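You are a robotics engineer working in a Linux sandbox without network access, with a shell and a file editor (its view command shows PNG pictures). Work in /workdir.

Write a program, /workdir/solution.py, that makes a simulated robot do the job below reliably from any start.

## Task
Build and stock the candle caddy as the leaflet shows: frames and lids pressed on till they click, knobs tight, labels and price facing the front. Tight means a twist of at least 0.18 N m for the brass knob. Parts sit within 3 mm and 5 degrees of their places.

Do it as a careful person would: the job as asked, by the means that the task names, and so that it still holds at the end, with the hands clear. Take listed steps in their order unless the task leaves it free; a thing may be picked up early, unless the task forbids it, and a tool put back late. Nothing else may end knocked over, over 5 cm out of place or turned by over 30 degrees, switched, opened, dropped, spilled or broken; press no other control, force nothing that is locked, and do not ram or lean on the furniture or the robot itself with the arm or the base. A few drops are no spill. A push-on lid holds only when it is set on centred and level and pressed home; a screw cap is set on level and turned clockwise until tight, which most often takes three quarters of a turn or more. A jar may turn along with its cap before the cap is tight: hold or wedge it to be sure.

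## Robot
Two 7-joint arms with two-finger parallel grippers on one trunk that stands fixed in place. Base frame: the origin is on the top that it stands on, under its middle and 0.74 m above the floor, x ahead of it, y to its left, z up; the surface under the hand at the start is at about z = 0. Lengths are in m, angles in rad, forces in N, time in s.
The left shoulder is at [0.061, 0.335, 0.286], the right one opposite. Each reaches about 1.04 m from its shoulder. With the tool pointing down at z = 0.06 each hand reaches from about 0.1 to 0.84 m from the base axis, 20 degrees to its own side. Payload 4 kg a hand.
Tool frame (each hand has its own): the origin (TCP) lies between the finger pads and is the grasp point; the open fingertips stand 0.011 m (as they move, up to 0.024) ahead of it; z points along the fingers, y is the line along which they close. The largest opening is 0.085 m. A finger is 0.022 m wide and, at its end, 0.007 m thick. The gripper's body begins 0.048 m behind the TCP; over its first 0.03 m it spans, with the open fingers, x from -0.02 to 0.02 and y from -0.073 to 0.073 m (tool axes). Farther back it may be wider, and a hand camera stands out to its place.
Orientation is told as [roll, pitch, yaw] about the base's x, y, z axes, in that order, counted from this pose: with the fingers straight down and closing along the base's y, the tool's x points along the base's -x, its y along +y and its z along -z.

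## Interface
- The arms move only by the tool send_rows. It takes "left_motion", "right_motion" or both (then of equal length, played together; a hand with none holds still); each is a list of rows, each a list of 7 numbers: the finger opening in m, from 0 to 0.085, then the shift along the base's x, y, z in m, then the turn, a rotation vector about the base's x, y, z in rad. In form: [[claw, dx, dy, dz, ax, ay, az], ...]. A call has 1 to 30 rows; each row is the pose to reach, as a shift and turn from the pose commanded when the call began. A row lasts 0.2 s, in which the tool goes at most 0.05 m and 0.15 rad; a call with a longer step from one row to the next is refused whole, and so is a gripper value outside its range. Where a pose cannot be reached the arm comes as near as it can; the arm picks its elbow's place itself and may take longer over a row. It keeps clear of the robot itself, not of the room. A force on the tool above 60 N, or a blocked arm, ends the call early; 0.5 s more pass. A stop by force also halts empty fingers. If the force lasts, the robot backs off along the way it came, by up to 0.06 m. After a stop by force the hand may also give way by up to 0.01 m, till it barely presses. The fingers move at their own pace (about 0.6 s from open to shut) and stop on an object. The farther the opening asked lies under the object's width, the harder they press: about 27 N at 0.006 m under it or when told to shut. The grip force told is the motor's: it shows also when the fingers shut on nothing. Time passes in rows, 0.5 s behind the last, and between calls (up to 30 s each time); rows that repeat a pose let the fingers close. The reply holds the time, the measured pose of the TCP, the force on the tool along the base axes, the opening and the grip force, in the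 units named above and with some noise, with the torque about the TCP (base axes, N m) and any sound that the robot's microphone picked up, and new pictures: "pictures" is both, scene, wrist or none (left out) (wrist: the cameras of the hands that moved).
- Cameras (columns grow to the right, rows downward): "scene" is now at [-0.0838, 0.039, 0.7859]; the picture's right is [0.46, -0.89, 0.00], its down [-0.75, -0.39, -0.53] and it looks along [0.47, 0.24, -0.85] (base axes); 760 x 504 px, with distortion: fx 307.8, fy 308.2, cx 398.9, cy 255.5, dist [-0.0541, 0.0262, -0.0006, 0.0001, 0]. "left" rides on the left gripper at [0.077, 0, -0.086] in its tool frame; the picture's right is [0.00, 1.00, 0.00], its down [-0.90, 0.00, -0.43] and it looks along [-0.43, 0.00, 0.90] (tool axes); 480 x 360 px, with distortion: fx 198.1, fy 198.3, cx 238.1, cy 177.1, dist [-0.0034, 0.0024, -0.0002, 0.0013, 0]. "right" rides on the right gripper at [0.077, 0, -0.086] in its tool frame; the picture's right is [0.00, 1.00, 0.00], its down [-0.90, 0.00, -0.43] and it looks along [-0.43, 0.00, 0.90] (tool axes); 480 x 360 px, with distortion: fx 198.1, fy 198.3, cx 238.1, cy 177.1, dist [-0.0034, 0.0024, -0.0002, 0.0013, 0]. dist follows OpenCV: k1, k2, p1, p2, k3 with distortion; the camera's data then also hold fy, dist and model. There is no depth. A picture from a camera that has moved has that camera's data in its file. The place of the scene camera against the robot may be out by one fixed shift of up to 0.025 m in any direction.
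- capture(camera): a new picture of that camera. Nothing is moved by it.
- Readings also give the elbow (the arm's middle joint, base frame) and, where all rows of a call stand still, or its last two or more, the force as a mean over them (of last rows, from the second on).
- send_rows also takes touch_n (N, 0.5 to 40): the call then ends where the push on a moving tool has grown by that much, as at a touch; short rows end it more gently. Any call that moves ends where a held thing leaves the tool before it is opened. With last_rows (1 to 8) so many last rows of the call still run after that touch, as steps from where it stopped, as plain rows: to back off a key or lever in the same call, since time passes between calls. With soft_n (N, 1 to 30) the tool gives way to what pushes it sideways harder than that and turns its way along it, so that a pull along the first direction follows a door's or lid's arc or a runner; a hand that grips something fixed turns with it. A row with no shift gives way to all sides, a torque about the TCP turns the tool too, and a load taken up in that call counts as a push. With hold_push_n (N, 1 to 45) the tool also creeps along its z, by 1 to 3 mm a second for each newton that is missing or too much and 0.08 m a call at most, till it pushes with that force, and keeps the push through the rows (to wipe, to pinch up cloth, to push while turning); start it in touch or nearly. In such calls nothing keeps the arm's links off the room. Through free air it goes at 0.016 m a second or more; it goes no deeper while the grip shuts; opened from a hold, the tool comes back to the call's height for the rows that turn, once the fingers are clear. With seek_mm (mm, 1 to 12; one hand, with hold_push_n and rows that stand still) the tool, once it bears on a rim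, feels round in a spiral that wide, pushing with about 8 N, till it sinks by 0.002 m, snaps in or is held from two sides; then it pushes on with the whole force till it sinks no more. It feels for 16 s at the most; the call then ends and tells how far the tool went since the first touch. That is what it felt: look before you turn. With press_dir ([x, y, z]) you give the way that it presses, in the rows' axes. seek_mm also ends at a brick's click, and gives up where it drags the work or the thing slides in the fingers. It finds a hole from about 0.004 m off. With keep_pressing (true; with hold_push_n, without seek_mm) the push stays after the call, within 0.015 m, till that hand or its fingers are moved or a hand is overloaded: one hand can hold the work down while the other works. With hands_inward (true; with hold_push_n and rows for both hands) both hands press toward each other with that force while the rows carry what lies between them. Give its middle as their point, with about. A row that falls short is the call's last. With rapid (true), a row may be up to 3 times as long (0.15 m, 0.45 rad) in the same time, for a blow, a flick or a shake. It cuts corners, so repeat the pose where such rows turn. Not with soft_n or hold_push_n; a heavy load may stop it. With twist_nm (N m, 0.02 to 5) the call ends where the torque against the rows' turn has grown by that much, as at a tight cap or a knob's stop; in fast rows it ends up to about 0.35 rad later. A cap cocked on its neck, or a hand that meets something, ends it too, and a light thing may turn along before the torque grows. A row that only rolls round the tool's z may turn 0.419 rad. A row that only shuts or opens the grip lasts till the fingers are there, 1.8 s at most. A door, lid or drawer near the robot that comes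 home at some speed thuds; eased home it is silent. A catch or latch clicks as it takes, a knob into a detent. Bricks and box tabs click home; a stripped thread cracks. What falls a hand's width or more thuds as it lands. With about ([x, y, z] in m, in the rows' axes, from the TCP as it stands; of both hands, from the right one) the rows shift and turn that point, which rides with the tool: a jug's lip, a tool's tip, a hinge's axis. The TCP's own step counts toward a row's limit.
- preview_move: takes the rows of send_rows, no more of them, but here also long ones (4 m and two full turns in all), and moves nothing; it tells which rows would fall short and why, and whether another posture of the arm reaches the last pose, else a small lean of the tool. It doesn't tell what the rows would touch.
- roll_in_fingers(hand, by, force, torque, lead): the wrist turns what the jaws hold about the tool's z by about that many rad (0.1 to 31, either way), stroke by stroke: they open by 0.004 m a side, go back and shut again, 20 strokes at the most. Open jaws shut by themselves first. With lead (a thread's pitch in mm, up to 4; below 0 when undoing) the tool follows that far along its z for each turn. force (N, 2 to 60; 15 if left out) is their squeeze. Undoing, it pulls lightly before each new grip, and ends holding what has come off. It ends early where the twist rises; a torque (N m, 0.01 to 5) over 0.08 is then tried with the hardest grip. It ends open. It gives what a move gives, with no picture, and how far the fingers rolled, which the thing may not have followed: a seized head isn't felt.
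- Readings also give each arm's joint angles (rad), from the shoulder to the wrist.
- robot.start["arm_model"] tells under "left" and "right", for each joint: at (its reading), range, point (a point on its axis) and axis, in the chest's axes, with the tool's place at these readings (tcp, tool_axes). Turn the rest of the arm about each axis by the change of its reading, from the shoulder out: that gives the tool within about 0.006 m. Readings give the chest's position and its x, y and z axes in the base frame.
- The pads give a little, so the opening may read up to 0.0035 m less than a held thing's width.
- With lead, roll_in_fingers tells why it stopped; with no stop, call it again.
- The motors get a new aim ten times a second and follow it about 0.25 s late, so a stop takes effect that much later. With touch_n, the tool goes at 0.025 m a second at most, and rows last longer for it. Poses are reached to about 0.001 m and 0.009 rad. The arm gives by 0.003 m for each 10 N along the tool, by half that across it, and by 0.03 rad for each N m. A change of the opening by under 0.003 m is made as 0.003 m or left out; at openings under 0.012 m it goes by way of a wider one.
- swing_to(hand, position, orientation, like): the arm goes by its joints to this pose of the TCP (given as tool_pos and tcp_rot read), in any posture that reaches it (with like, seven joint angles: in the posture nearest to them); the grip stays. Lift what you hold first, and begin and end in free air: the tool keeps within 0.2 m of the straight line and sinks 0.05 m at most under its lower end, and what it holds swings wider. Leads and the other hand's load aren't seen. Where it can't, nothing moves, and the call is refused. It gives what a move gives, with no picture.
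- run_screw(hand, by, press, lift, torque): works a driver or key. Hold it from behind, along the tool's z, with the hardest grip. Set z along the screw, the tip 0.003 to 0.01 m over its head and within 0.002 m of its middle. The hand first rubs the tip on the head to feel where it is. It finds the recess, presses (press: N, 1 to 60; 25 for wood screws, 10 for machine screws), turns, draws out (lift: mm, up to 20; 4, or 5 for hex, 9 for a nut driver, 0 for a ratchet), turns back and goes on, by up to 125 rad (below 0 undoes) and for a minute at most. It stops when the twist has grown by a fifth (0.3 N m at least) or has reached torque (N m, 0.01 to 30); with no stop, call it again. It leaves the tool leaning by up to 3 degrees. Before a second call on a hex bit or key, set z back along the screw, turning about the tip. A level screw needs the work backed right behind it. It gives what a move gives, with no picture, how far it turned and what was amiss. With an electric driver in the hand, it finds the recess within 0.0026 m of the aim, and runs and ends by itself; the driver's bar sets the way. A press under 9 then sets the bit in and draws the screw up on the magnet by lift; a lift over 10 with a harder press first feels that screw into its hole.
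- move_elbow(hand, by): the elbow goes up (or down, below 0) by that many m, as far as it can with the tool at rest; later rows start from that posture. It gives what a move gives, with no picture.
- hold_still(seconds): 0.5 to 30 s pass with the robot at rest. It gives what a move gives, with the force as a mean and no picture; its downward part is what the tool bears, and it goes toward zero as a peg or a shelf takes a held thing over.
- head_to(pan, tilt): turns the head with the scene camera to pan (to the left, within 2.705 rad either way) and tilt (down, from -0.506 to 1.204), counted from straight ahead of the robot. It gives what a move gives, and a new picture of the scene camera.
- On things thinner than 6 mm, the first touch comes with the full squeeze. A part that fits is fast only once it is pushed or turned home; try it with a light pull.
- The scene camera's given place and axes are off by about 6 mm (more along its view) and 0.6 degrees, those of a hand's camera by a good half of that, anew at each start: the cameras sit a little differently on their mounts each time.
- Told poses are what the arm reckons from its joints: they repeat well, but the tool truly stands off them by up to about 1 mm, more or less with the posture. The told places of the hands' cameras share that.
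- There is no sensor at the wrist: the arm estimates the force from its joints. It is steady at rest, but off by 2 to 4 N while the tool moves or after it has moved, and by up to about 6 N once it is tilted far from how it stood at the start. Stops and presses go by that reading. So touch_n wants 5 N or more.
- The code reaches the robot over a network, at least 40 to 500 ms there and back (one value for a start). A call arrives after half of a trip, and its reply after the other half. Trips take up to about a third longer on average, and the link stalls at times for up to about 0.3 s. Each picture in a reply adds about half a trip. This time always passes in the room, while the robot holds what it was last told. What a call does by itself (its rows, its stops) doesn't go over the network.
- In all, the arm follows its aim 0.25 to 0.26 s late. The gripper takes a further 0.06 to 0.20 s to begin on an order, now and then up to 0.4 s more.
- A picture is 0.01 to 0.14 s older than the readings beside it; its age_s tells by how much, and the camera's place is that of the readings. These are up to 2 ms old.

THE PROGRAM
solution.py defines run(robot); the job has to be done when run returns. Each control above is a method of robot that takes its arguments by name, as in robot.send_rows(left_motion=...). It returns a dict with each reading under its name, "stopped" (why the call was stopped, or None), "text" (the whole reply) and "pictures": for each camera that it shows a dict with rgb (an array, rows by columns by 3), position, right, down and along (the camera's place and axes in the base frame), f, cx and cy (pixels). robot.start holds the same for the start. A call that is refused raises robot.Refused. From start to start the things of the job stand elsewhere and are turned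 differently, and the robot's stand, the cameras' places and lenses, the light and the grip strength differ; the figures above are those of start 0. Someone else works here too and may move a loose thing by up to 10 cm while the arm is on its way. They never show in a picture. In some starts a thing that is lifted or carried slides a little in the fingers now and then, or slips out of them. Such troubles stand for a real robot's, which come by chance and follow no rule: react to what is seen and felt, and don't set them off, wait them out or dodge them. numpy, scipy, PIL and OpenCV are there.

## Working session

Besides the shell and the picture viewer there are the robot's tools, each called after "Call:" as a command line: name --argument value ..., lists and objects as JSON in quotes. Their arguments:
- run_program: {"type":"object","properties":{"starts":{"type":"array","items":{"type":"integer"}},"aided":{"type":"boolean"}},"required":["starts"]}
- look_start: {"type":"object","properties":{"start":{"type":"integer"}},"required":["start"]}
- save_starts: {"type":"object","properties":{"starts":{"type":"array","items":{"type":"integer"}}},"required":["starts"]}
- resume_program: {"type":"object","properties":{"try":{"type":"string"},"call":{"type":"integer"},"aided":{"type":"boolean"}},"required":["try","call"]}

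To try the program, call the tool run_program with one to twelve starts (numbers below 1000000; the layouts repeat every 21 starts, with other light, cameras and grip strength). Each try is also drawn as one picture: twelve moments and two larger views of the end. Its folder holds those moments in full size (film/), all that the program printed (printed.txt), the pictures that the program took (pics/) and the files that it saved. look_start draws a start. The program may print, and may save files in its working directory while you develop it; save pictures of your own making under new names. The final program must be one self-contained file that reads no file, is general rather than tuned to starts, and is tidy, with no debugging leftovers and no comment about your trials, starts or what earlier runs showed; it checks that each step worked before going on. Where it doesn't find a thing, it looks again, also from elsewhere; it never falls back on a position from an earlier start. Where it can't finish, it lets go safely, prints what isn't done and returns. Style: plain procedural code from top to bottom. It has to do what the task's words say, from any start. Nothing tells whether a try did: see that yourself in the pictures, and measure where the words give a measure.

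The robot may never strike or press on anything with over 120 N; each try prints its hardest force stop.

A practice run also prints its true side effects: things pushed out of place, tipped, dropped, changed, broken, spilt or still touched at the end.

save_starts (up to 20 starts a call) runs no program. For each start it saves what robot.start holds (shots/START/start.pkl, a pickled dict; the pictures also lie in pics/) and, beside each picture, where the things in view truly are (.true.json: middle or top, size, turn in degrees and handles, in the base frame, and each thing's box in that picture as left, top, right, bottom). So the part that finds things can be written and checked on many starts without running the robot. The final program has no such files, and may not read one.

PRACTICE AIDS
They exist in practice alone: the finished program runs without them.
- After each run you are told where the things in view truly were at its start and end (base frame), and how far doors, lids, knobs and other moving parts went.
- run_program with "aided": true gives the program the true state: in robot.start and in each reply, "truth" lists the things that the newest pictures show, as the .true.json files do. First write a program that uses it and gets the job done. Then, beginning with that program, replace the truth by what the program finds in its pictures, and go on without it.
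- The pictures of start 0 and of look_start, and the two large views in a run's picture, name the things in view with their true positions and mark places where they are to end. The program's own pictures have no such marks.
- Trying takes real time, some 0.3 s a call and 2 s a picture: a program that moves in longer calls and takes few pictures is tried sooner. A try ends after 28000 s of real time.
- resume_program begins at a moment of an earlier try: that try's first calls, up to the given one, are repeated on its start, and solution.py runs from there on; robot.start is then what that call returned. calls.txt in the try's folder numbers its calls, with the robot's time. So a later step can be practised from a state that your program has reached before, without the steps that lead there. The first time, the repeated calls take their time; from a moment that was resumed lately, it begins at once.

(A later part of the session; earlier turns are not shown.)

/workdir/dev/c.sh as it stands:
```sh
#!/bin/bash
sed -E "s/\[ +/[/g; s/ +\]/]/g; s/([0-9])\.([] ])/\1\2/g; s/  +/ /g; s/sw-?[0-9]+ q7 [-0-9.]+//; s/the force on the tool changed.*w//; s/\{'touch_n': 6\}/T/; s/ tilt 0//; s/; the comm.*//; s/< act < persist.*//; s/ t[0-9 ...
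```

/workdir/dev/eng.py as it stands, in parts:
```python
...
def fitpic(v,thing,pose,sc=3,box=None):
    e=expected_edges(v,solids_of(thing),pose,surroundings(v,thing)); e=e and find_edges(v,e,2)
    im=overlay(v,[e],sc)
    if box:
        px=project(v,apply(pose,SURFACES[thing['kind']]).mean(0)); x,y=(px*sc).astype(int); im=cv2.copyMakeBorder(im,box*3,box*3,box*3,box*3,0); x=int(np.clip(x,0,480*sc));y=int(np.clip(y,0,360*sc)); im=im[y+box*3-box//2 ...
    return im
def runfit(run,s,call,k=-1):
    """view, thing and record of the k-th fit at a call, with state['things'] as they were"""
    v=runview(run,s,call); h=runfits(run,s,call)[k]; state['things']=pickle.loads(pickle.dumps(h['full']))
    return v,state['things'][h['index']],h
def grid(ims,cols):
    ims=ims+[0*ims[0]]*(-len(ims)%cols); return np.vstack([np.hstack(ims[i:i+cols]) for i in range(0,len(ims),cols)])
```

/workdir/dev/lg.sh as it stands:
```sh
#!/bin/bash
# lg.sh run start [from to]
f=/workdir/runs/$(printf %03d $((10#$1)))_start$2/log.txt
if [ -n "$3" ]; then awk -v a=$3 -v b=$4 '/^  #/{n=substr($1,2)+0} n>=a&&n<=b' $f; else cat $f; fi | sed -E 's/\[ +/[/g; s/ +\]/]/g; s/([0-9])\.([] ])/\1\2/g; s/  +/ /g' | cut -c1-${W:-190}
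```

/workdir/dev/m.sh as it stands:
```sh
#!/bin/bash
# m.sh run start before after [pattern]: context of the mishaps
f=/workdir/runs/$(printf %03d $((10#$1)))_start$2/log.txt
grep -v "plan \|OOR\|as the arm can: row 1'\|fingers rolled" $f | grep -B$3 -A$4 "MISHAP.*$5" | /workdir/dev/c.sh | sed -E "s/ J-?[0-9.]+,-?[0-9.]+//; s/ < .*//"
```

```bash
cd /workdir && dev/lg.sh 35 48 125 177 | grep -v "OOR\|fingers rolled" | W=175 dev/c.sh | head -90
```

```text
 #126 l 18 p[200 436.1 135.3] F[-0 2 1] gap63.3  J-1.9,-1.3
 #127 l move_elbow {'by': 0.2} p[200.2 436.2 135.1] F[-0 3 2] gap63.3  J-1.3,-0.3
 TEXT ['left hand out of reach, approached as far as the arm can: row 1']
 fit@129 green candle q0.82 n55 x17 moved [-1.8 1.5 0] [0 -0 -0] at [198.2 389.5 0] ERR 0.2 0.5 0.0 yaw 104.0
 front@129 False turned 0.0 off camera -0 ERR 0.2 0.5 0.0 yaw 104.0
 #130 l 4 p[181.8 433 135.4] F[1 1 0] gap63.3  J-1.4,-0.2
 fit@132 green candle q0.86 n57 x17 moved [-0.2 0.1 0] [0 -0 -0] at [198 389.6 0] ERR -0.0 0.6 0.0 yaw 104.0
 front@132 False turned 0.0 off camera 22 ERR -0.0 0.6 0.0 yaw 104.0
 #133 l 16 p[215.8 381.4 145.3] F[2 2 1] gap63.3  J0.0,0.2
 fit@135 green candle q0.97 n71 x1 moved [-0 -0.3 -0] [-0 -0 0] at [197.9 389.3 -0] ERR -0.1 0.3 -0.0 yaw 104.0
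 front@135 False turned 2.0 off camera 65 ERR -0.1 0.3 -0.0 yaw 106.0
 #136 l 4 p[217.1 388.3 145.3] F[1 1 1] gap63.3  J-0.0,0.2
 fit@138 green candle q0.96 n69 x1 moved [0.2 0.1 -0] [-0 -0 0] at [198.1 389.5 -0] ERR 0.1 0.5 -0.0 yaw 106.0
 front@138 False turned 4.0 off camera 84 ERR 0.1 0.5 -0.0 yaw 110.0
 #139 l 4 p[215.5 395.1 145.4] F[0 -0 1] gap63.3  J-0.1,0.3
 fit@141 green candle q0.97 n69 x1 moved [-0.3 0 -0] [0 -0 0] at [197.9 389.4 -0] ERR -0.1 0.4 -0.0 yaw 110.0
 front@141 False turned 0.0 off camera 106 ERR -0.1 0.4 -0.0 yaw 110.0
 plan green candle [0.198 0.389] right e1.86 head 90 lean 0.2 1.3s
 - fetch
 plan green candle [0.198 0.389] right e1.86 head 90 lean 0.2 1.6s
 #142 l 9 p[291.5 426.2 380.3] F[0 2 0] gap63.3  J-0.1,0.3
 #143 l swing_to p[254.4 633.4 660.6] F[2 1 0] gap63.3  J-0.9,0.1
 #144 r swing_to p[139.1 82.6 380.1] F[-1 1 0] gap85.2  J1.3,-0.1
 #145 r 7 p[112.2 -61.3 388.2] F[0 1 0] gap63.3  J1.3,-0.1
 #146 r 7 p[180.3 186.9 290.8] F[0 0 0] gap63.3  J1.3,-0.0
 #147 r 7 p[219.8 374.1 167.8] F[1 -0 1] gap63.3  J1.3,-0.0
 #148 r 2 p[198.3 387.6 112.8] F[0 -1 2] gap63.3  J1.4,-0.0
 fit@150 green candle q0.79 n72 x17 moved [-0.5 0.4 -0] [-0 0 0] at [203.5 460.4 -0] ERR -0.5 -0.6 -0.0 yaw -78.0
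 fit@150 brown candle q0.93 n56 x1 moved [0.8 0 0] [0 -0 -0] at [280.8 428 0] ERR -0.2 0.0 0.0 yaw -132.0
 fit@150 green candle q1.00 n54 x1 moved [-0 -0.6 -0] [0 -0 0] at [197.9 388.8 -0] ERR -0.1 -0.2 -0.0 yaw 110.0
 plan green candle [0.198 0.389] right e0.99 head 90 lean 0.2 1.3s
 #151 r 5 T p[198.1 387.1 53.1] F[-0 2 1] gap63.3  J1.3,-0.0
 #152 r 1 p[198.1 387.2 53.6] F[-1 2 1] gap46.8  J1.3,-0.0
 fit@154 green candle q1.00 n40 x1 moved [-0.4 -0.5 0] [-0 0 -0] at [197.5 388.3 -0] ERR -0.5 -0.7 -0.0 yaw 110.0
 #155 r 4 p[198.5 387.1 113.2] F[-0 2 -2] gap46.8  J1.3,-0.0
 - set_down
 #156 r 7 p[230.6 281.7 113.9] F[-0 0 -1] gap46.8  J1.1,-0.3
 #157 r 7 p[246.3 190.1 105.5] F[-1 1 1] gap46.8  J0.9,-0.5
 fit@159 green candle HELD q0.95 n59 x1 moved [-0.1 0.6 -0.2] [-1 -7 0] at [245.2 190.5 51.7] ERR 0.2 0.5 0.7 yaw 109.6
 front@159 False turned -150.0 off camera -30 ERR 0.2 0.5 0.7 yaw -40.4
 fit@159 base q0.91 n356 x5 moved [-1.2 0.1 -0] [-0 0 2] at [245.1 189.1 -0] ERR 0.1 -0.7 -0.0 yaw -0.3
 #160 r 21 T p[244.4 189.2 105.1] F[-2 2 1] gap46.8  J0.8,-1.8
 TEXT ['right hand out of reach, approached as far as the arm can: row 16 (row 16: joint 6, 7 at its end (1 is at the shoulder); short by 0.001 m and 0.105 rad)']
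 #161 r 6 p[245.8 190 105.5] F[1 1 0] gap46.8  J0.8,-1.5
!!! MISHAP ('the right hand fell short',) call 161 follow < lower < set_down < bring < install 
 - set_down
!!! MISHAP ('the right hand has no clear way',) call 162 set_out < travel < set_down < bring < install 
 - put_back
 - set_down
!!! MISHAP ('the right hand has no clear way',) call 163 set_out < travel < set_down < put_back < recover < persist < run
 - put_back
!!! MISHAP ('the right hand has no clear way',) call 164 set_out < travel < put_back < recover < persist < run
 - put_back
!!! MISHAP ('the right hand has no clear way',) call 165 set_out < travel < put_back < recover < persist < run
 - put_back
!!! MISHAP ('the right hand has no clear way',) call 166 set_out < travel < put_back < recover < persist < run
 - put_back
!!! MISHAP ('the right hand has no clear way',) call 167 set_out < travel < put_back < recover < persist < run
 - put_back
!!! MISHAP ('the right hand has no clear way',) call 168 set_out < travel < put_back < recover < persist < run
 - put_back
!!! MISHAP ('the right hand has no clear way',) call 169 set_out < travel < put_back < recover < persist < run
 - put_back
!!! MISHAP ('the right hand has no clear way',) call 170 set_out < travel < put_back < recover < persist < run
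 - put_back
!!! MISHAP ('the right hand has no clear way',) call 171 set_out < travel < put_back < recover < persist < run
 - put_back
!!! MISHAP ('the right hand has no clear way',) call 172 set_out < travel < put_back < recover < persist < run
 - withdraw
 - put_back
!!! MISHAP ('the right hand has no clear way',) call 172 set_out < travel < put_back < withdraw < run
 #173 r 1 T p[245.2 190.4 82.6] F[-1 2 1] gap46.8  J0.8,-1.5
 - let_go
 #174 r 1 p[245.2 190.5 83] F[-1 1 2] gap63.3  J0.8,-1.5
 #175 r 4 p[245.1 190.5 142.9] F[0 1 2] gap63.3  J0.8,-1.5
 #176 r 6 p[244.5 189.3 350.9] F[-0 2 1] gap63.3  J1.1,-0.5
 TEXT ['right hand out of reach, approached as far as the arm can: row 6 (row 6: joint 6, 7 at its end (1 is at the shoulder); short by 0.029 m and 0.0 rad)']
 #177 r swing_to p[419.6 -329.8 660.4] F[-1 3 2] gap63.3  J0.0,0.0
END calls 177 real 400 cpu 32
```

```bash
cd /workdir && dev/m.sh 35 43 22 14 "slipped"; echo ------; dev/m.sh 35 56 18 12 "sit right"
```

```text
 - find_front
 #247 l 13 p[274.3 146.5 156.1] F[0 -1 -1] gap0.0 
 fit@249 brown candle q1.00 n82 x1 moved [0.8 0.6 0] [0 -0 0] at [290.4 138.5 11.7] ERR 0.4 -0.5 -0.3 yaw -1.9
 front@249 True turned 2.0 off camera -11 ERR 0.4 -0.5 -0.3 yaw 0.2
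 #250 l 13 p[291 139.7 164.1] F[-0 -1 -1] gap65.3 
 #251 l 5 T p[291 139.7 93.2] F[1 -1 0] gap65.3 
 #252 l 1 p[291 139.7 93.6] F[1 -1 1] gap48.6 
 #253 l 1 p[290.9 139.6 93.6] F[0 -1 -2] gap48.6 
 #254 l 1 p[290.9 139.6 93.5] F[0 -1 -2] gap64.3 
 #255 l 4 p[290.7 139.5 164.5] F[0 -1 -2] gap64.3 
 - find_front
 #256 l 12 p[274.7 145.7 155.7] F[1 -1 -0] gap64.3 
 fit@258 brown candle q0.99 n102 x1 moved [0.1 0.2 0] [-0 0 -0] at [290.7 138.3 11.7] ERR 0.7 0.3 -0.3 yaw 0.3
 front@258 True turned 0.2 off camera -6 ERR 0.7 0.3 -0.3 yaw 0.5
== install frame call 258 real 551 cpu 44
 - fetch
 #259 l 21 p[289.2 -36.4 300.2] F[1 -0 0] gap32.3 
 fit@261 frame q0.95 n184 x1 moved [-0.5 3.3 -0] [-0 0 7] at [286.2 -35.8 6] ERR 0.2 0.2 -0.0 yaw 0.2
 #262 l 6 T p[286.2 -35 214.6] F[1 -0 0] gap32.3 
 #263 l 1 p[286.7 -35.7 215] F[1 -0 1] gap16.0 
 fit@265 frame q0.81 n160 x5 moved [-0.1 0.5 -0] [-0 -0 1] at [286.7 -35.7 6] ERR 0.7 0.3 -0.0 yaw 0.3
 #266 l 5 p[287 -35.8 279] F[0 -2 -2] gap8.3  STOP the held thing left the tool
!!! MISHAP ('the frame has slipped out',) call 266 follow
 #268 l 3 p[286.5 -36.2 329.4] F[1 -2 -1] gap8.3 
 - search
 #269 l 3 p[260.5 -98.2 309] F[1 -0 -1] gap8.3 
 fit@271 frame q1.00 n73 x1 moved [0.3 0.3 -0] [0 -0 -4] at [286.9 -36 6] ERR 0.9 -0.0 -0.0 yaw 0.0
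 - examine frame 2 [286.9 -36 6] [0 -0 -102]
 examined@271 (0, 0) q0.00 n0 -> None 0s
 - examine frame 1 [55.8 197.9 6] [102.9 90 0]
 #272 l 21 p[61.8 76.1 159.2] F[-0 -0 -1] gap8.3 
 #273 l 1 p[61.8 76.4 121.5] F[-1 -0 -0] gap8.3 
 examined@275 (1, 0) q0.05 n17 -> None 11s
 #276 l 15 p[347.8 -9.9 308.5] F[-0 -0 -1] gap8.3 
 fit@278 frame q1.00 n80 x1 moved [0.9 -0.9 0] [0 -0 -2] at [285.7 -36.4 6] ERR -0.3 -0.4 -0.0 yaw 0.2
 #279 l 21 p[266.1 -5.7 309.4] F[2 -2 0] gap8.3 
 #280 l 13 p[224.5 -9.4 309.5] F[1 -0 -1] gap8.3 
------
 #540 l 3 p[553.3 684 108.3] F[0 -3 -1] gap76.0 
 fit@542 sign q0.91 n119 x17 moved [0.3 0.5 -0] [0 -0 -0] at [543.9 684.6 6] ERR -1.1 0.6 -0.0 yaw -0.6
 #543 l 5 T p[552.1 684.1 38.4] F[0 -0 -1] gap76.0 
 #544 l 1 p[552.3 684.2 38.7] F[0 0 -1] gap60.0 
 fit@546 sign q1.00 n103 x1 moved [0 1.2 -0] [-0 0 -4] at [542.6 684.6 6] ERR -2.4 1.6 -0.0 yaw -0.9
 #547 l 4 p[552.1 684.3 109.4] F[-0 1 -2] gap60.0 
 - set_down
 #548 l 7 p[534.5 441.2 109] F[-1 -2 -2] gap60.0 
 #549 l 10 p[381.8 238.7 85.5] F[-0 -0 0] gap60.0 
 fit@551 sign HELD q1.00 n118 x1 moved [1.1 0 -0.1] [-0 35 0] at [373 238.7 52.9] ERR -1.0 -0.3 -0.1 yaw -0.2
 fit@551 base q0.79 n358 x5 moved [0.6 0.5 0] [0 0 -3] at [313.9 238 -0] ERR -0.1 0.1 -0.0 yaw -0.7
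 #552 l 3 T p[381 239.3 54] F[-3 -0 1] gap60.0 
 #553 l 14 T p[381.1 238.8 40] F[-0 0 1] gap60.0  STOP 
 - let_go
 #554 l 1 p[381 238.8 39.9] F[-0 0 0] gap76.0 
 #555 l 4 p[381.5 239.1 110.1] F[-1 -2 -1] gap76.0 
 - inspect
 fit@557 sign q1.00 n98 x1 moved [-0.9 4 0] [-0 -0 10] at [367.5 238.3 8] ERR -2.5 0.3 -0.0 yaw -0.1 tilt 8
!!! MISHAP ('the sign does not sit right',) call 557 inspect
 - fetch
 #558 l 2 p[377.3 239.3 110.9] F[1 0 -2] gap76.0 
 fit@560 sign q1.00 n96 x1 moved [-0.1 0.4 0] [-0 -0 -2] at [367.1 238.1 8] ERR -2.9 0.1 -0.0 yaw -0.2 tilt 8
 #561 l 6 T p[381.4 239.2 41.8] F[-1 2 -0] gap76.0 
 #562 l 1 p[382.6 239.1 41.8] F[0 2 -1] gap60.0 
 fit@564 sign NONE q0.00 n0 x5 moved [0 0 0] [0 0 0] at [367.1 238.1 8] ERR -2.9 0.1 -0.0 yaw -0.2 tilt 7
 #565 l 1 p[381 239 41.5] F[-2 1 -0] gap76.0 
 #566 l 4 p[381.2 238.6 111.9] F[-2 1 1] gap76.0 
!!! MISHAP ('the fingers have missed the sign',) call 566 fetch
 - fetch
 #567 l 1 p[381.1 238.7 111.4] F[-1 1 -0] gap76.0 
 fit@569 sign q1.00 n95 x1 moved [-0 0.5 0] [-0 -0 -1] at [366.6 238.1 8] ERR -3.4 0.1 -0.0 yaw -0.3 tilt 10
```

```bash
cd /workdir && for f in runs/03[15]_start*/log.txt; do echo "$f $(grep -A400 '== install sign' $f | grep 'plan sign' | tail -1 | sed 's/.*\] //')"; grep -A400 "== install sign" $f | grep "fit@.* sign" | tail -4 | sed -E 's/ +/ /g; s/ x[0-9]+ / /; s/at \[.*\] ERR/ERR/' ; done 2>/dev/null | cut -c1-130 | head -110
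```

```text
runs/031_start22/log.txt right e1.82 head -90 lean 0.2 0.2s
 fit@574 sign q0.91 n139 moved [-1.6 3.9 -0. ] [ 0. -0. -66.] ERR 0.6 -0.4 -0.0 yaw -0.0 tilt 0
 fit@578 sign q0.99 n103 moved [-0. 1.8 0. ] [-0. -0. 9.] ERR 2.2 -2.4 -0.0 yaw 0.5 tilt 0
 fit@584 sign HELD q0.99 n82 moved [0.6 0. 0.5] [-1. 20. 0.] ERR 2.1 -1.5 -0.7 yaw 0.2 tilt 1
 fit@593 sign q1.00 n102 moved [-0.7 -0.3 0. ] [ 0. 0. -12.] ERR 1.0 -0.5 -0.0 yaw 0.1 tilt 0
runs/031_start23/log.txt left e1.40 head -90 lean 0.2 0.2s
 fit@672 sign q0.88 n113 moved [ 0.4 -0.2 -0. ] [ 0. -0. -18.] ERR -0.9 0.2 -0.0 yaw -0.6 tilt 0
 fit@676 sign q1.00 n103 moved [-0. 0.7 0. ] [ 0. -0. 7.] ERR -0.4 -1.3 -0.0 yaw -0.2 tilt 0
 fit@681 sign HELD q0.98 n84 moved [ 0.4 0. -0.3] [-2. 14. 1.] ERR -0.2 -0.9 -0.4 yaw -0.4 tilt 0
 fit@689 sign q1.00 n102 moved [ 0.8 -0.1 0. ] [ 0. 0. -4.] ERR -1.2 0.5 -0.0 yaw -0.4 tilt 0
runs/031_start26/log.txt 
runs/031_start27/log.txt 
runs/031_start28/log.txt left e1.30 head -90 lean 0.3 0.1s
 fit@535 sign q0.90 n151 moved [ 0.1 -0.1 -0. ] [0. 0. 2.] ERR 0.2 -0.3 -0.0 yaw -0.7 tilt 0
 fit@539 sign q1.00 n146 moved [0. 1.2 0. ] [-0. 0. -5.] ERR -0.8 0.3 -0.0 yaw -1.0 tilt 1
 fit@544 sign HELD q1.00 n110 moved [ 0.1 0. -0. ] [-0. 2. 0.] ERR -0.1 -0.2 0.1 yaw -0.4 tilt 1
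 fit@550 sign q1.00 n106 moved [-0.6 0.3 -0. ] [-0. -0. 6.] ERR -0.4 -0.2 -0.0 yaw -0.1 tilt 0
runs/031_start31/log.txt left e1.26 head -90 lean 0.3 0.1s
 fit@548 sign q1.00 n139 moved [-0. 1.8 -0. ] [-0. -0. 3.] ERR -2.0 0.6 -0.0 yaw -0.6 tilt 0
 fit@552 sign HELD q1.00 n104 moved [0.1 0.1 0. ] [-2. 2. 1.] ERR -1.4 -0.6 0.2 yaw 0.3 tilt 0
 fit@557 sign HELD q1.00 n120 moved [ 0.2 -0. 0.1] [0. 7. 0.] ERR -1.4 -0.6 -0.3 yaw 0.3 tilt 0
 fit@563 sign q1.00 n106 moved [ 0.6 -0.4 0. ] [-0. 0. -0.] ERR -0.6 0.7 0.0 yaw 0.0 tilt 0
runs/031_start32/log.txt right e1.62 head -90 lean 0.3 0.4s
 fit@561 sign q0.89 n139 moved [-0.2 -0.1 -0. ] [ 0. -0. 7.] ERR -1.2 -0.1 -0.0 yaw 0.4 tilt 0
 fit@566 sign q0.96 n133 moved [0. 0.5 0. ] [ 0. 0. -2.] ERR -0.6 -0.3 -0.0 yaw 0.3 tilt 0
 fit@570 sign HELD q0.97 n103 moved [-0.3 0. 0.5] [ -1. -11. 0.] ERR -0.5 0.0 -0.3 yaw -0.0 tilt 0
 fit@579 sign q1.00 n102 moved [-0.4 -0.1 0. ] [ 0. 0. -5.] ERR -1.6 -0.2 -0.0 yaw 0.1 tilt 0
runs/031_start33/log.txt left e1.98 head -90 lean 0.2 0.1s
 fit@518 sign q0.87 n110 moved [-0.1 -0.1 -0. ] [ 0. 0. -1.] ERR 0.1 -1.1 -0.0 yaw -0.4 tilt 0
 fit@522 sign q0.98 n110 moved [-0. 0.3 -0. ] [-0. -0. 3.] ERR -1.1 -1.2 -0.0 yaw -0.2 tilt 0
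 fit@527 sign HELD q0.98 n89 moved [-0. 0. 0.3] [-1. -1. 0.] ERR -1.6 -0.8 -0.1 yaw 0.4 tilt 0
 fit@535 sign q1.00 n106 moved [ 0. -0.4 0. ] [-0. 0. -4.] ERR -0.2 0.1 -0.0 yaw -0.8 tilt 0
runs/031_start34/log.txt right e1.67 head -90 lean 0.3 0.5s
 fit@552 sign q0.91 n150 moved [ 1.1 -2. -0. ] [0. 0. 4.] ERR -0.0 0.8 -0.0 yaw 0.1 tilt 0
 fit@556 sign q1.00 n139 moved [0. 1.7 0. ] [ 0. 0. -10.] ERR 1.6 -0.4 -0.0 yaw -0.5 tilt 0
 fit@562 sign HELD q0.93 n98 moved [ 0. -0. -0.1] [ 1. 1. -0.] ERR 1.7 -0.1 0.2 yaw -0.1 tilt 0
 fit@571 sign q1.00 n106 moved [-0.6 -1.2 0. ] [ 0. -0. -0.] ERR 0.1 0.9 -0.0 yaw -0.6 tilt 0
runs/031_start36/log.txt 
runs/031_start37/log.txt left e1.27 head -90 lean 0.3 0.1s
 fit@611 sign q0.94 n148 moved [-0. 0.5 -0. ] [ 0. -0. -1.] ERR -0.8 1.3 -0.0 yaw 0.6 tilt 0
 fit@616 sign q1.00 n138 moved [-0. 1. 0.] [-0. -0. 3.] ERR -1.8 0.6 -0.0 yaw 0.8 tilt 0
 fit@621 sign HELD q0.97 n102 moved [-0.2 -0. -0.1] [ 1. -6. -0.] ERR -2.1 0.9 -0.2 yaw 0.8 tilt 0
 fit@628 sign q1.00 n102 moved [ 1. 0.1 -0. ] [-0. 0. -1.] ERR -0.0 1.6 -0.0 yaw -0.0 tilt 0
runs/031_start38/log.txt left e1.30 head -90 lean 0.3 0.1s
 fit@537 sign q0.92 n144 moved [-0.2 0.1 -0. ] [ 0. 0. -4.] ERR 0.7 -0.4 -0.0 yaw -0.2 tilt 0
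 fit@541 sign q1.00 n140 moved [-0. 1.2 0. ] [-0. -0. 4.] ERR -0.4 0.1 -0.0 yaw 0.1 tilt 0
 fit@545 sign HELD q0.99 n118 moved [0.2 0. 0.6] [-1. 7. 0.] ERR -1.2 0.2 -0.5 yaw -0.1 tilt 0
 fit@551 sign q1.00 n102 moved [ 0.1 -0.6 0. ] [ 0. 0. -7.] ERR 0.8 -0.5 -0.0 yaw -0.9 tilt 0
runs/035_start40/log.txt left e1.22 head -90 lean 0.3 0.1s
 fit@565 sign q0.92 n146 moved [ 0. -0.1 -0. ] [ 0. -0. -6.] ERR 1.5 -0.1 -0.0 yaw -0.1 tilt 0
 fit@569 sign q1.00 n138 moved [-0. 0.9 0. ] [-0. -0. 2.] ERR 0.5 -0.2 -0.0 yaw 0.0 tilt 0
 fit@573 sign HELD q1.00 n104 moved [ 0.1 0. -0.4] [-2. 2. 0.] ERR -0.3 -1.0 0.3 yaw -0.6 tilt 0
 fit@579 sign q1.00 n102 moved [ 0.9 -0.7 -0. ] [-0. 0. -2.] ERR 0.8 -0.1 -0.0 yaw -0.4 tilt 0
runs/035_start42/log.txt left e1.51 head -90 lean 0.2 0.1s
 fit@632 sign q0.88 n143 moved [-0.2 -0. -0. ] [ 0. -0. -5.] ERR 0.5 -0.4 -0.0 yaw 0.3 tilt 0
 fit@636 sign q1.00 n112 moved [-0. 1.5 0. ] [ 0. -0. 8.] ERR -0.9 -0.9 -0.0 yaw 0.8 tilt 0
 fit@641 sign HELD q1.00 n91 moved [0.3 0. 0. ] [-1. 9. 0.] ERR -1.3 -0.2 -0.3 yaw 0.1 tilt 0
 fit@647 sign q1.00 n106 moved [ 0. -0.9 0. ] [ 0. 0. -7.] ERR 0.4 -0.8 -0.0 yaw -0.4 tilt 0
runs/035_start43/log.txt 
runs/035_start44/log.txt left e1.37 head -90 lean 0.2 0.2s
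 fit@594 sign q0.93 n122 moved [-0.1 0.2 -0. ] [0. 0. 1.] ERR -0.5 0.1 -0.0 yaw 0.2 tilt 0
 fit@598 sign q1.00 n101 moved [ 0. 0.4 -0. ] [-0. 0. -7.] ERR 0.2 -1.2 -0.0 yaw -0.2 tilt 0
 fit@603 sign HELD q1.00 n116 moved [0.5 0. 0. ] [-1. 16. 1.] ERR 0.2 -0.3 -0.0 yaw -0.1 tilt 0
 fit@609 sign q1.00 n102 moved [ 0.9 0.1 -0. ] [ 0. -0. 2.] ERR -0.5 0.2 -0.0 yaw -0.6 tilt 0
runs/035_start45/log.txt left e1.15 head -90 lean 0.3 0.1s
 fit@568 sign q0.92 n143 moved [-0.3 -0.6 -0. ] [0. 0. 5.] ERR 0.8 1.3 -0.0 yaw -0.1 tilt 0
 fit@572 sign q1.00 n135 moved [-0. 0.5 0. ] [ 0. -0. 0.] ERR 1.4 -0.0 -0.0 yaw -0.1 tilt 0
 fit@577 sign HELD q0.99 n99 moved [ 0. -0.1 -0.2] [ 2. 1. -0.] ERR 0.7 -1.3 -0.6 yaw 0.8 tilt 0
 fit@583 sign q1.00 n102 moved [ 0.7 -0.1 -0. ] [-0. 0. -2.] ERR 1.3 -0.5 -0.0 yaw 0.5 tilt 0
runs/035_start46/log.txt left e1.30 head -90 lean 0.3 0.1s
 fit@824 sign HELD q0.99 n111 moved [ 0.1 -0.1 0.3] [ 3. 2. -1.] ERR -3.9 -0.8 -1.1 yaw -0.8 tilt 0
 fit@829 sign HELD q0.99 n111 moved [ 0.1 -0. -0.3] [ 0. 2. -0.] ERR -3.7 -0.4 -1.2 yaw -0.7 tilt 0
 fit@834 sign HELD q0.99 n111 moved [ 0.1 -0. 0.2] [ 1. 2. -0.] ERR -3.5 0.2 -1.3 yaw -0.2 tilt 0
 fit@840 sign q1.00 n99 moved [-0.4 -0.3 0. ] [-0. -0. 3.] ERR -0.4 -0.2 -0.0 yaw -0.8 tilt 0
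runs/035_start47/log.txt 
runs/035_start48/log.txt 
runs/035_start51/log.txt right e1.70 head -90 lean 0.3 0.5s
 fit@599 sign HELD q1.00 n105 moved [ 0.1 -0.1 -0. ] [ 2. 2. -0.] ERR 1.8 0.3 -0.4 yaw -0.2 tilt 0
 fit@605 sign HELD q1.00 n105 moved [ 0.1 0.1 -0. ] [-4. 3. 1.] ERR 1.7 0.3 -0.5 yaw 0.3 tilt 0
 fit@611 sign HELD q1.00 n105 moved [ 0.1 0.1 -0.1] [-2. 2. 1.] ERR 1.9 0.7 -0.5 yaw -0.1 tilt 0
 fit@618 sign q1.00 n106 moved [-0.5 0.1 0. ] [ 0. 0. -6.] ERR 0.1 0.8 0.0 yaw -0.3 tilt 0
runs/035_start52/log.txt left e1.23 head -90 lean 0.3 0.1s
 fit@645 sign q1.00 n129 moved [-0. 1.9 0. ] [-0. -0. 6.] ERR -2.5 1.3 -0.0 yaw 0.7 tilt 0
 fit@649 sign HELD q0.96 n94 moved [-0. 0. 0.5] [-0. -2. 0.] ERR -2.5 -0.1 -0.8 yaw 0.1 tilt 0
 fit@657 sign HELD q0.97 n93 moved [ 0. -0. -0.3] [ 1. 2. -0.] ERR -2.1 0.1 -0.9 yaw 0.5 tilt 0
 fit@663 sign q1.00 n102 moved [ 1.5 -1. -0. ] [-0. 0. -9.] ERR -0.1 1.2 -0.0 yaw 0.1 tilt 0
runs/035_start56/log.txt None 0.1s
 fit@592 sign NONE q0.00 n0 moved [0. 0. 0.] [0. 0. 0.] ERR -3.4 0.0 -0.0 yaw -0.7 tilt 11
 fit@597 sign q1.00 n95 moved [-0. -0.1 0. ] [-0. -0. 5.] ERR -3.3 0.0 -0.0 yaw -0.4 tilt 11
 fit@602 sign NONE q0.00 n0 moved [0. 0. 0.] [0. 0. 0.] ERR -3.3 0.0 -0.0 yaw -0.4 tilt 10
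 fit@607 sign q1.00 n95 moved [-0.2 0.1 -0. ] [ -0. 0. -13.] ERR -3.4 -0.2 -0.0 yaw -1.2 tilt 11
runs/035_start57/log.txt left e1.21 head -90 lean 0.3 0.1s
 fit@558 sign HELD q0.90 n106 moved [-0.2 -0. 0.1] [ 0. -8. 0.] ERR -0.5 -0.4 -0.2 yaw 0.6 tilt 1
 fit@566 sign HELD q0.92 n109 moved [-0.2 -0. -0.1] [ 0. -5. -0.] ERR -1.2 -0.4 0.0 yaw 0.6 tilt 1
 fit@574 sign HELD q0.91 n108 moved [ 0.2 0.2 -0.5] [-6. 7. 2.] ERR -0.5 -1.4 0.3 yaw 0.4 tilt 2
 fit@583 sign q1.00 n102 moved [ 0.1 -0.5 0. ] [ 0. -0. 3.] ERR 1.4 0.5 -0.0 yaw 0.8 tilt 0
```

```bash
cd /workdir && cat dev/eng.py | head -90; ls runs/035_start56/pics | tail -30 | tr '\n' ' '
```

```text
from scipy.optimize import least_squares
import glob,json,pickle,os
_root='/workdir/src/'
for _f in sorted(glob.glob(_root+'*.py')):
    exec(compile(open(_f).read(),_f,'exec'),globals())
np.set_printoptions(precision=4,suppress=True,linewidth=170)
CAM_IN_TOOL=frame((0.077,0,-0.086),np.array([[0,1,0],[-0.9029,0,-0.4298],[-0.4298,0,0.9029]]).T)
def loadview(f,mount=None,gap=0.085):
    f=f[:-4] if f.endswith('.png') else f
    c=json.load(open(f+'.json')); rgb=cv2.imread(f+'.png')[:,:,::-1].astype(np.float32)
    A=np.array([c['right'],c['down'],c['along']]).T;U,_,Vt=np.linalg.svd(A)
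    told=frame(c['position'],U@Vt)
    g=rgb.sum(2); white=np.median(rgb[g>np.percentile(g,70)],0)
    v=dict(rgb=rgb/white,raw=rgb,told=told,camera=told,lens=np.array([[c['f'],0,c['cx']],[0,c['fy'],c['cy']],[0,0,1]]),dist=np.array(c['dist'],float),gap=gap,name=f)
    v['tool']=told@inverse(CAM_IN_TOOL)
    if mount is not None: v['camera']=told@frame(mount[:3],turn(*mount[3:]))
    return v
def overlay(view,edges_list,sc=3,gamma=0.7):
    im=(255*np.clip(view['rgb']*0.9,0,1)**gamma).astype(np.uint8)[:,:,::-1]
    im=cv2.resize(im,None,fx=sc,fy=sc,interpolation=cv2.INTER_CUBIC)
    for e in edges_list:
        if e is None: continue
        for i,p in enumerate(e['pixels']):
            q=tuple(int(round(x)) for x in (p+0.5)*sc-0.5)
            ok='found' in e and e['found'][i]
            cv2.circle(im,q,1,((0,255,0) if np.linalg.norm(e['target'][i]-p)<0.6 else (0,200,255)) if ok else (0,0,255),-1)
    return im
def wireframe(view,scene,sc=3,gamma=0.6):
    H,W=view['rgb'].shape[:2]
    im=(255*np.clip(view['rgb']*0.9,0,1)**gamma).astype(np.uint8)[:,:,::-1]
    im=cv2.resize(im,None,fx=sc,fy=sc,interpolation=cv2.INTER_CUBIC)
    for solids,pose in scene:
        for s in solids:
            sh,d,w=edges_of(s,apply(inverse(pose@s['pose']),view['camera'][:3,3]),view['lens'][0,0]*1.5)
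            P=apply(pose@s['pose'],sh*s['half']);px=project(view,P)
            ok=in_picture(view,px,0)
            if not ok.any(): continue
            P,px,w=P[ok],px[ok],w[ok]
            vis=cast(view,scene,px)[1]>np.linalg.norm(P-view['camera'][:3,3],axis=1)-0.0005-4*w
            for p in px[vis]:
                q=np.round((p+0.5)*sc-0.5).astype(int); im[q[1],q[0]]=(0,0,255)
    return im
def ortho(view,pose,nx,ny,res):
    u,v=np.meshgrid((np.arange(nx)-(nx-1)/2)*res,-(np.arange(ny)-(ny-1)/2)*res)
    im=sample(view['rgb'],project(view,apply(pose,np.stack([u,v,0*u],-1))))
    return (255*np.clip(im*0.9,0,1)**0.6).astype(np.uint8)[:,:,::-1].copy()
def ruler(im,res,step=0.01):
    H,W=im.shape[:2]
    for t in np.arange(-0.3,0.3,step):
        x=int(round(t/res+(W-1)/2));y=int(round(t/res+(H-1)/2));big=abs(round(t/step))%5==0
        cv2.line(im,(x,0),(x,14 if big else 6),(0,0,255));cv2.line(im,(0,y),(14 if big else 6,y),(0,0,255))
    return im
def finger_tip(gap): return 0.011+0.013*(1-(gap/0.085)**2.3)
def grip0(gap):
    tip=finger_tip(gap);g=gap/2
    s=[block((-0.04,0.04),(-0.045,0.045),(-0.09,-0.066),'unknown'),block((-0.021,0.021),(-0.075,0.075),(-0.09,-0.046),'unknown')]
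    for k in(-1,1):
        s+=[block((-0.013,0.013),(k*(g-0.001),k*(g+0.017)),(tip-0.04,tip+0.002),'unknown'),block((-0.022,0.022),(k*(g-0.012),k*(g+0.04)),(-0.05,tip-0.034),'unknown')]
    return s
def geofit(views,make,par,poses,free,mount,fitmount=False,reaches=(6,3,2,2),others=lambda v:[],full=False,which=None):
    """par: dict of geometry; poses: list of [x,y,yaw,(z)] ; which: pose index per view"""
    which=which or [0]*len(views)
    x=np.r_[mount,-0.1,np.ravel(poses),[par[k] for k in free]]; L=len(poses[0]); n=len(poses)*L
    def unpack(x):
        p=dict(par);p.update(zip(free,x[7+n:]))
        Ps=[frame((a[0],a[1],a[3] if L>3 else 0),(turn(a[4],a[5],0) if L>4 else np.eye(3))@turn(z=a[2])) for a in x[7:7+n].reshape(-1,L)]
        return frame(x[:3],turn(*x[3:6])),x[6],Ps,make(p),p
    x0=x.copy()
    for reach in reaches:
        M,sw,Ps,S,p=unpack(x);E=[]
        for v,w in zip(views,which):
            v['camera']=v['told']@M
            e=expected_edges(v,S,Ps[w],[(hand_solids(v['gap']),v['tool'])]+others(v)); E.append(e and find_edges(v,e,reach))
        def res(x):
            M,sw,Ps,S,p=unpack(x);out=[]
            PO=np.array([s['pose'] for s in S]);HA=np.array([s['half'] for s in S])
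            for v,e,w in zip(views,E,which):
                if e is None: continue
                o=e['owner'];loc=e['shares']*HA[o];BO=np.array([s['bore'] for s in S])[o];rad=np.hypot(*e['shares'][:,:2].T);inn=(BO>0)&(rad<0.999)
                loc[inn,:2]=e['shares'][inn,:2]/rad[inn,None]*BO[inn,None];pts=np.einsum('nij,nj->ni',PO[o,:3,:3],loc)+PO[o,:3,3]
                out.append(misses(v,dict(e,points=pts),Ps[w],sw,v['told']@M)[e['found']])
            out.append((x[:6]-x0[:6])*(10 if fitmount else 1e6)); out.append((x[7+n:]-x0[7+n:])*100); out.append([(x[6]+0.1)*1e4]); out.append(x[7:7+n]-x0[7:7+n])
            return np.concatenate(out)
        r=least_squares(res,x,loss='soft_l1',f_scale=reach/8,x_scale=1e-3,max_nfev=25);x=r.x
    M,sw,Ps,S,p=unpack(x)
    print('mount',x[:6],'swell',round(x[6],3),'poses',x[7:7+n],'mad',np.median(np.abs(r.fun)),len(r.fun))
    print({k:round(float(p[k])*1000,2) for k in free})
    for v in views: v['camera']=v['told']@M
    return x[:6],Ps,S,p,E

601_left.json 601_left.png 605_left.json 605_left.png 610_left.json 610_left.png 616_left.json 616_left.png 619_left.json 619_left.png 623_left.json 623_left.png 628_left.json 628_left.png 632_left.json 632_left.png 637_left.json 637_left.png 643_left.json 643_left.png 648_left.json 648_left.png 652_left.json 652_left.png 657_left.json 657_left.png 662_left.json 662_left.png 667_left.json 667_left.png 
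```

```bash
cd /workdir && sed -n 90,150p dev/eng.py
```

```text
def crop(v,scene,P,w=480,h=480,sc=6,gamma=1.0):
    x,y=(project(v,np.array(P,float))*sc).astype(int); im=cv2.copyMakeBorder(wireframe(v,scene,sc,gamma),h,h,w,w,0); return im[y+h//2:y+h//2+h,x+w//2:x+w//2+w]

NAMES={'caddy base':'base','upper tier':'tier','wooden handle bar':'bar','small brown candle':'brown candle','small green candle':'green candle','chalk price sign':'sign','end frame':'frame','brass knob':'knob','small candle lid':'lid'}
def truth_things(s):
    T=[]
    seen=set()
    for f in sorted(glob.glob(f'/workdir/shots/{s%21}/pics/*.true.json')):
        for t in json.load(open(f))['things']:
            if t['name'] not in NAMES: continue
            key=(t['name'],tuple(t['centre']))
            if key in seen: continue
            seen.add(key)
            k=NAMES[t['name']]; P=upright(*t['centre'][:2],t['foot_top_z'][0],np.radians(t['yaw']))
            if k=='base': P=P@frame((0,0.007,0))
            T.append(dict(kind=k,pose=P))
            if k=='sign': T.append(dict(kind='stand',pose=P@frame((0,0,-0.006))))
    F=[t['pose'] for t in T if t['kind']=='frame']
    if len(F)==2: T.append(dict(kind='rack',pose=upright(*(F[0][:2,3]+F[1][:2,3])/2,0,yaw_of(F[0]))))
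    return T
def survey_views(s,run='018'):
    return [loadview(f) for f in sorted(glob.glob(f'/workdir/runs/{run}_start{s}/pics/*left.png'))[1:6]]

def rundir(run,s): return f'/workdir/runs/{int(run):03d}_start{s}'
_cache={}
def runlog(run,s):
    if (run,s) not in _cache: _cache[run,s]=pickle.load(open(rundir(run,s)+'/views.pkl','rb'))
    return _cache[run,s]
def runview(run,s,call):
    """the view taken at a call; sets state['things'] as they were believed then"""
    V,H=runlog(run,s); r=[v for v in V if v['call']==call][0]
    F=sorted((f for f in glob.glob(rundir(run,s)+'/pics/*.png') if not os.path.basename(f).startswith('000')),key=lambda f:int(os.path.basename(f).split('_')[0]))
    v=loadview(F[[x is r for x in V].index(True)])
    v=whiten(dict(v,rgb=v['raw'],camera=r['camera'],tool=r['tool'],gap=r['gap'],truth=r['truth'],load=r['load'],call=call))
    state['things']=[dict(kind=k,pose=P,support=None) for k,P in r['things']]
    return v
def runfits(run,s,call): return [h for h in runlog(run,s)[1] if h['call']==call]
def fitpic(v,thing,pose,sc=3,box=None):
    e=expected_edges(v,solids_of(thing),pose,surroundings(v,thing)); e=e and find_edges(v,e,2)
    im=overlay(v,[e],sc)
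    if box:
        px=project(v,apply(pose,SURFACES[thing['kind']]).mean(0)); x,y=(px*sc).astype(int); im=cv2.copyMakeBorder(im,box*3,box*3,box*3,box*3,0); x=int(np.clip(x,0,480*sc));y=int(np.clip(y,0,360*sc)); im=im[y+box*3-box//2:y+box*3+box//2,x+box*3-box//2:x+box*3+box//2]
    return im
def runfit(run,s,call,k=-1):
    """view, thing and record of the k-th fit at a call, with state['things'] as they were"""
    v=runview(run,s,call); h=runfits(run,s,call)[k]; state['things']=pickle.loads(pickle.dumps(h['full']))
    return v,state['things'][h['index']],h
def grid(ims,cols):
    ims=ims+[0*ims[0]]*(-len(ims)%cols); return np.vstack([np.hstack(ims[i:i+cols]) for i in range(0,len(ims),cols)])
```

```bash
cd /workdir && cat > tmp/s1.py <<'EOF'
exec(open('dev/eng.py').read())
ims=[]
for run,s,call,k in ((35,56,542,-1),(35,56,546,-1),(35,56,551,0),(35,56,557,-1),(35,56,564,-1),(35,46,824,0)):
    v,t,h=runfit(run,s,call,k)
    P=h['result'] if h['result'] is not None else h['start']
    ims.append(fitpic(v,t,P,3,420))
cv2.imwrite('tmp/a.png',grid(ims,3))
EOF
python3 tmp/s1.py
```

```text
(no output)
```

View /workdir/tmp/a.png

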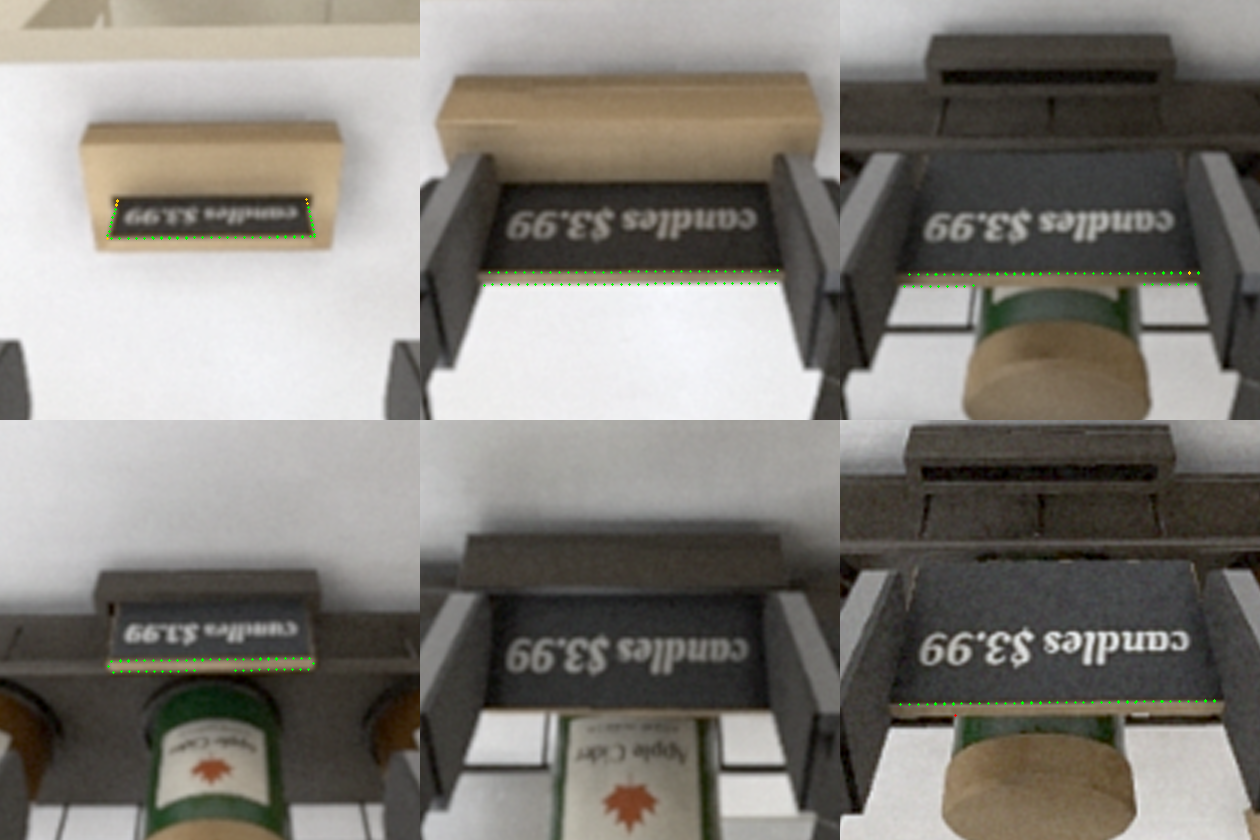

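```bash
cd /workdir && grep -v "plan \|fingers rolled" runs/035_start45/log.txt | grep -B7 -A5 "MISHAP" | W=190 dev/c.sh | head -50; echo -----; dev/m.sh 35 42 6 9 | head -70
```

```text
 #18 l swing_to p[255 633.7 659.9] F[2 2 -1] gap85.2  J-0.9,0.1
 #19 r swing_to p[281.5 26.8 380.3] F[1 0 -1] gap85.2  J1.0,0.0
 #20 r 21 p[218.5 -74.8 379.8] F[1 -1 1] gap85.2  J0.8,0.1
 #21 r 17 p[219.8 -72.5 371.2] F[-0 2 -0] gap85.2  J0.8,0.0 STOP the arm was blocked (upper arm on something o
 TEXT ['the right upper arm leant on something, up to 56 N', 'hardest press of base, trunk or arm so far: 53 N', 'stops so far: 1']
 #22 r 5 p[218.4 -75.7 381.1] F[-0 1 -0] gap85.2  J0.9,0.1
 TEXT ['the right upper arm leant on something, up to 25 N', 'hardest press of base, trunk or arm so far: 53 N', 'stops so far: 1']
!!! MISHAP ('stopped in row 6 (right hand): the arm was blocked (upper arm on something outside)
 #23 r 7 p[198.8 -85.4 389] F[0 -0 1] gap85.2  J0.9,0.1 STOP the arm was blocked (upper arm on something o
 TEXT ['the right upper arm leant on something, up to 36 N', 'hardest press of base, trunk or arm so far: 53 N', 'stops so far: 2']
 #24 r 1 p[219 -74.8 380.5] F[-0 1 1] gap85.2  J0.8,0.1
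 TEXT ['hardest press of base, trunk or arm so far: 53 N', 'stops so far: 2']
!!! MISHAP ('stopped in row 3 (right hand): the arm was blocked (upper arm on something outside)
 #25 r 7 p[196 -88.6 389.9] F[-0 -1 -0] gap85.2  J0.8,0.1 STOP the arm was blocked (upper arm on something o
 TEXT ['the right upper arm leant on something, up to 28 N', 'hardest press of base, trunk or arm so far: 53 N', 'stops so far: 3']
 #26 r 1 p[218.3 -74.8 380.1] F[-1 2 -0] gap85.2  J0.8,0.1
 TEXT ['hardest press of base, trunk or arm so far: 53 N', 'stops so far: 3']
!!! MISHAP ('stopped in row 3 (right hand): the arm was blocked (upper arm on something outside)
 #27 r 7 p[291.5 52.2 427.3] F[-0 1 2] gap85.2  J0.8,0.0
 TEXT ['the right upper arm leant on something, up to 39 N', 'hardest press of base, trunk or arm so far: 53 N', 'stops so far: 3']
 #28 r 7 p[377.1 147.7 367.7] F[1 -0 1] gap85.2  J0.9,0.1
 TEXT ['hardest press of base, trunk or arm so far: 53 N', 'stops so far: 3']
 #29 r 7 p[359.7 151.2 151.4] F[-1 1 0] gap85.2  J1.1,0.2
-----
 #304 l 16 p[420.2 547.7 144.6] F[1 -0 -1] gap75.2 
 fit@306 green candle q1.00 n79 x1 moved [0.2 -0.4 -0] [0 -0 0] at [421.3 564.2 -0] ERR 0.3 -0.8 -0.0 yaw -43.0
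 front@306 True turned 43.6 off camera -44 ERR 0.3 -0.8 -0.0 yaw 0.6
 - fetch
 #307 l 8 p[420.9 564.2 111.3] F[0 1 1] gap63.2 
 fit@309 green candle NONE q0.51 n85 x17 moved [0.3 0.1 -0] [-0 -0 -0] at [421.4 564.5 -0] ERR 0.4 -0.5 -0.0 yaw 0.6
!!! MISHAP ('the green candle is not where it was',) call 309 sight
 - search
 #310 l 7 p[468.6 516.5 308.4] F[1 -2 1] gap63.2 
 fit@312 green candle q0.94 n30 x11 moved [0.1 -1 -0] [0 -0 0] at [422 563.6 -0] ERR 1.0 -1.4 -0.0 yaw 0.6
 - examine green candle 3 [422 563.6 -0] [0 0 43.6]
 #313 l 8 p[446.4 539.5 147] F[0 1 0] gap63.2 
 #316 l 17 p[434.8 595.1 146.1] F[1 -0 2] gap63.2 
 #319 l 20 p[389.9 550.6 146.6] F[1 -0 -0] gap63.2 
 #320 l move_elbow {'by': 0.2} p[390.2 550.8 146.9] F[1 1 1] gap63.2 
 examined@322 (0, 0) q0.89 n246 | (1, 0) q0.18 n56 -> [421.3 564.2 -0] [0 -0 43.6] 22s
--
 #324 l 16 p[432.6 552.3 144.5] F[2 2 -1] gap63.2 
 fit@326 green candle q0.62 n49 x17 moved [0 -0.1 0] [0 -0 -0] at [421.4 564.2 -0] ERR 0.4 -0.8 -0.0 yaw 0.6
 front@326 True turned -1.1 off camera 2 ERR 0.4 -0.8 -0.0 yaw -0.5
 - fetch
 #327 l 3 p[421.4 564.5 111.3] F[3 -1 0] gap63.2 
 fit@329 green candle NONE q0.49 n83 x17 moved [0 0.2 -0] [-0 0 -0] at [421.2 564.3 -0] ERR 0.2 -0.7 -0.0 yaw -0.5
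!!! MISHAP ('the green candle is not where it was',) call 329 sight
 - search
 #330 l 7 p[468.8 516.8 308.4] F[2 -1 1] gap63.2 
 fit@332 green candle q0.94 n30 x1 moved [-0.3 -0.9 -0] [0 -0 -0] at [421.8 563.3 -0] ERR 0.8 -1.7 -0.0 yaw -0.5
 - examine green candle 3 [421.8 563.3 -0] [0 -0 42.5]
 #333 l 8 p[446.1 539.5 146] F[0 -0 -2] gap63.2 
 #336 l 17 p[434.6 594.7 146.8] F[0 1 -0] gap63.2 
 #339 l 20 p[390.1 550.1 147] F[2 -0 -2] gap63.2 
 examined@341 (0, 0) q0.89 n242 | (1, 0) q0.26 n94 -> [421.5 564.2 -0] [0 -0 42.5] 24s
 TRUE middle err [0.5 -0.8 0.2] yaw 43.0
--
 #343 l 16 p[433.8 552.1 145] F[3 -2 -1] gap63.2 
 fit@345 green candle q0.62 n48 x17 moved [-0 0.4 0] [0 0 0] at [421.3 564.5 -0] ERR 0.3 -0.5 -0.0 yaw -0.5
 front@345 True turned 0.2 off camera 2 ERR 0.3 -0.5 -0.0 yaw -0.3
 - fetch
 #346 l 3 p[421.3 564.8 111.3] F[-1 -2 1] gap63.2 
 fit@348 green candle NONE q0.52 n86 x17 moved [-0.2 -0.1 -0] [-0 0 -0] at [421.1 564.3 -0] ERR 0.1 -0.7 -0.0 yaw -0.3
!!! MISHAP ('the green candle is not where it was',) call 348 sight
 - search
 #349 l 7 p[468.6 517.3 308] F[1 -1 -0] gap63.2 
 fit@351 green candle q0.97 n31 x1 moved [-0.1 -1 -0] [0 -0 -0] at [421.9 563.7 -0] ERR 0.9 -1.3 -0.0 yaw -0.3
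 - examine green candle 3 [421.9 563.7 -0] [0 -0 42.7]
 #352 l 8 p[445.9 539.4 146.6] F[0 -1 2] gap63.2 
 #355 l 17 p[434.6 595.3 147.1] F[1 -1 -1] gap63.2 
 #358 l 20 p[390.2 550.3 147.2] F[1 -1 -2] gap63.2 
 examined@360 (0, 0) q0.89 n244 | (1, 0) q0.16 n51 -> [421.4 564.3 -0] [0 -0 42.7] 18s
 TRUE middle err [0.4 -0.7 0.2] yaw 43.0
--
 #362 l 16 p[433.5 552.2 144.2] F[0 1 1] gap63.2 
 fit@364 green candle q0.62 n48 x17 moved [0 0 0] [0 -0 -0] at [421.4 564.3 -0] ERR 0.4 -0.7 -0.0 yaw -0.3
 front@364 True turned -0.0 off camera 2 ERR 0.4 -0.7 -0.0 yaw -0.3
 - fetch
 #365 l 3 p[421.6 564 111.5] F[0 0 -1] gap63.2 
 fit@367 green candle NONE q0.53 n90 x17 moved [-0.1 0.3 -0] [-0 0 -0] at [421.2 564.5 -0] ERR 0.2 -0.5 -0.0 yaw -0.3
!!! MISHAP ('the green candle is not where it was',) call 367 sight
 - search
 #368 l 7 p[468.6 516.7 308.5] F[0 -2 -2] gap63.2 
 fit@370 green candle q0.94 n30 x1 moved [-0.2 -0.8 -0] [0 -0 -0] at [421.8 563.6 -0] ERR 0.8 -1.4 -0.0 yaw -0.3
 - examine green candle 3 [421.8 563.6 -0] [0 -0 42.7]
 #371 l 8 p[445.4 539.5 146.1] F[2 0 -1] gap63.2 
 #374 l 17 p[434.4 595.4 146.6] F[-1 1 2] gap63.2 
 #377 l 20 p[390.1 551.1 147] F[2 0 -0] gap63.2 
 examined@379 (0, 0) q0.89 n244 | (1, 0) q0.17 n54 -> [421.4 564.2 -0] [0 -0 42.7] 19s
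 TRUE middle err [0.4 -0.8 0.2] yaw 43.0
```

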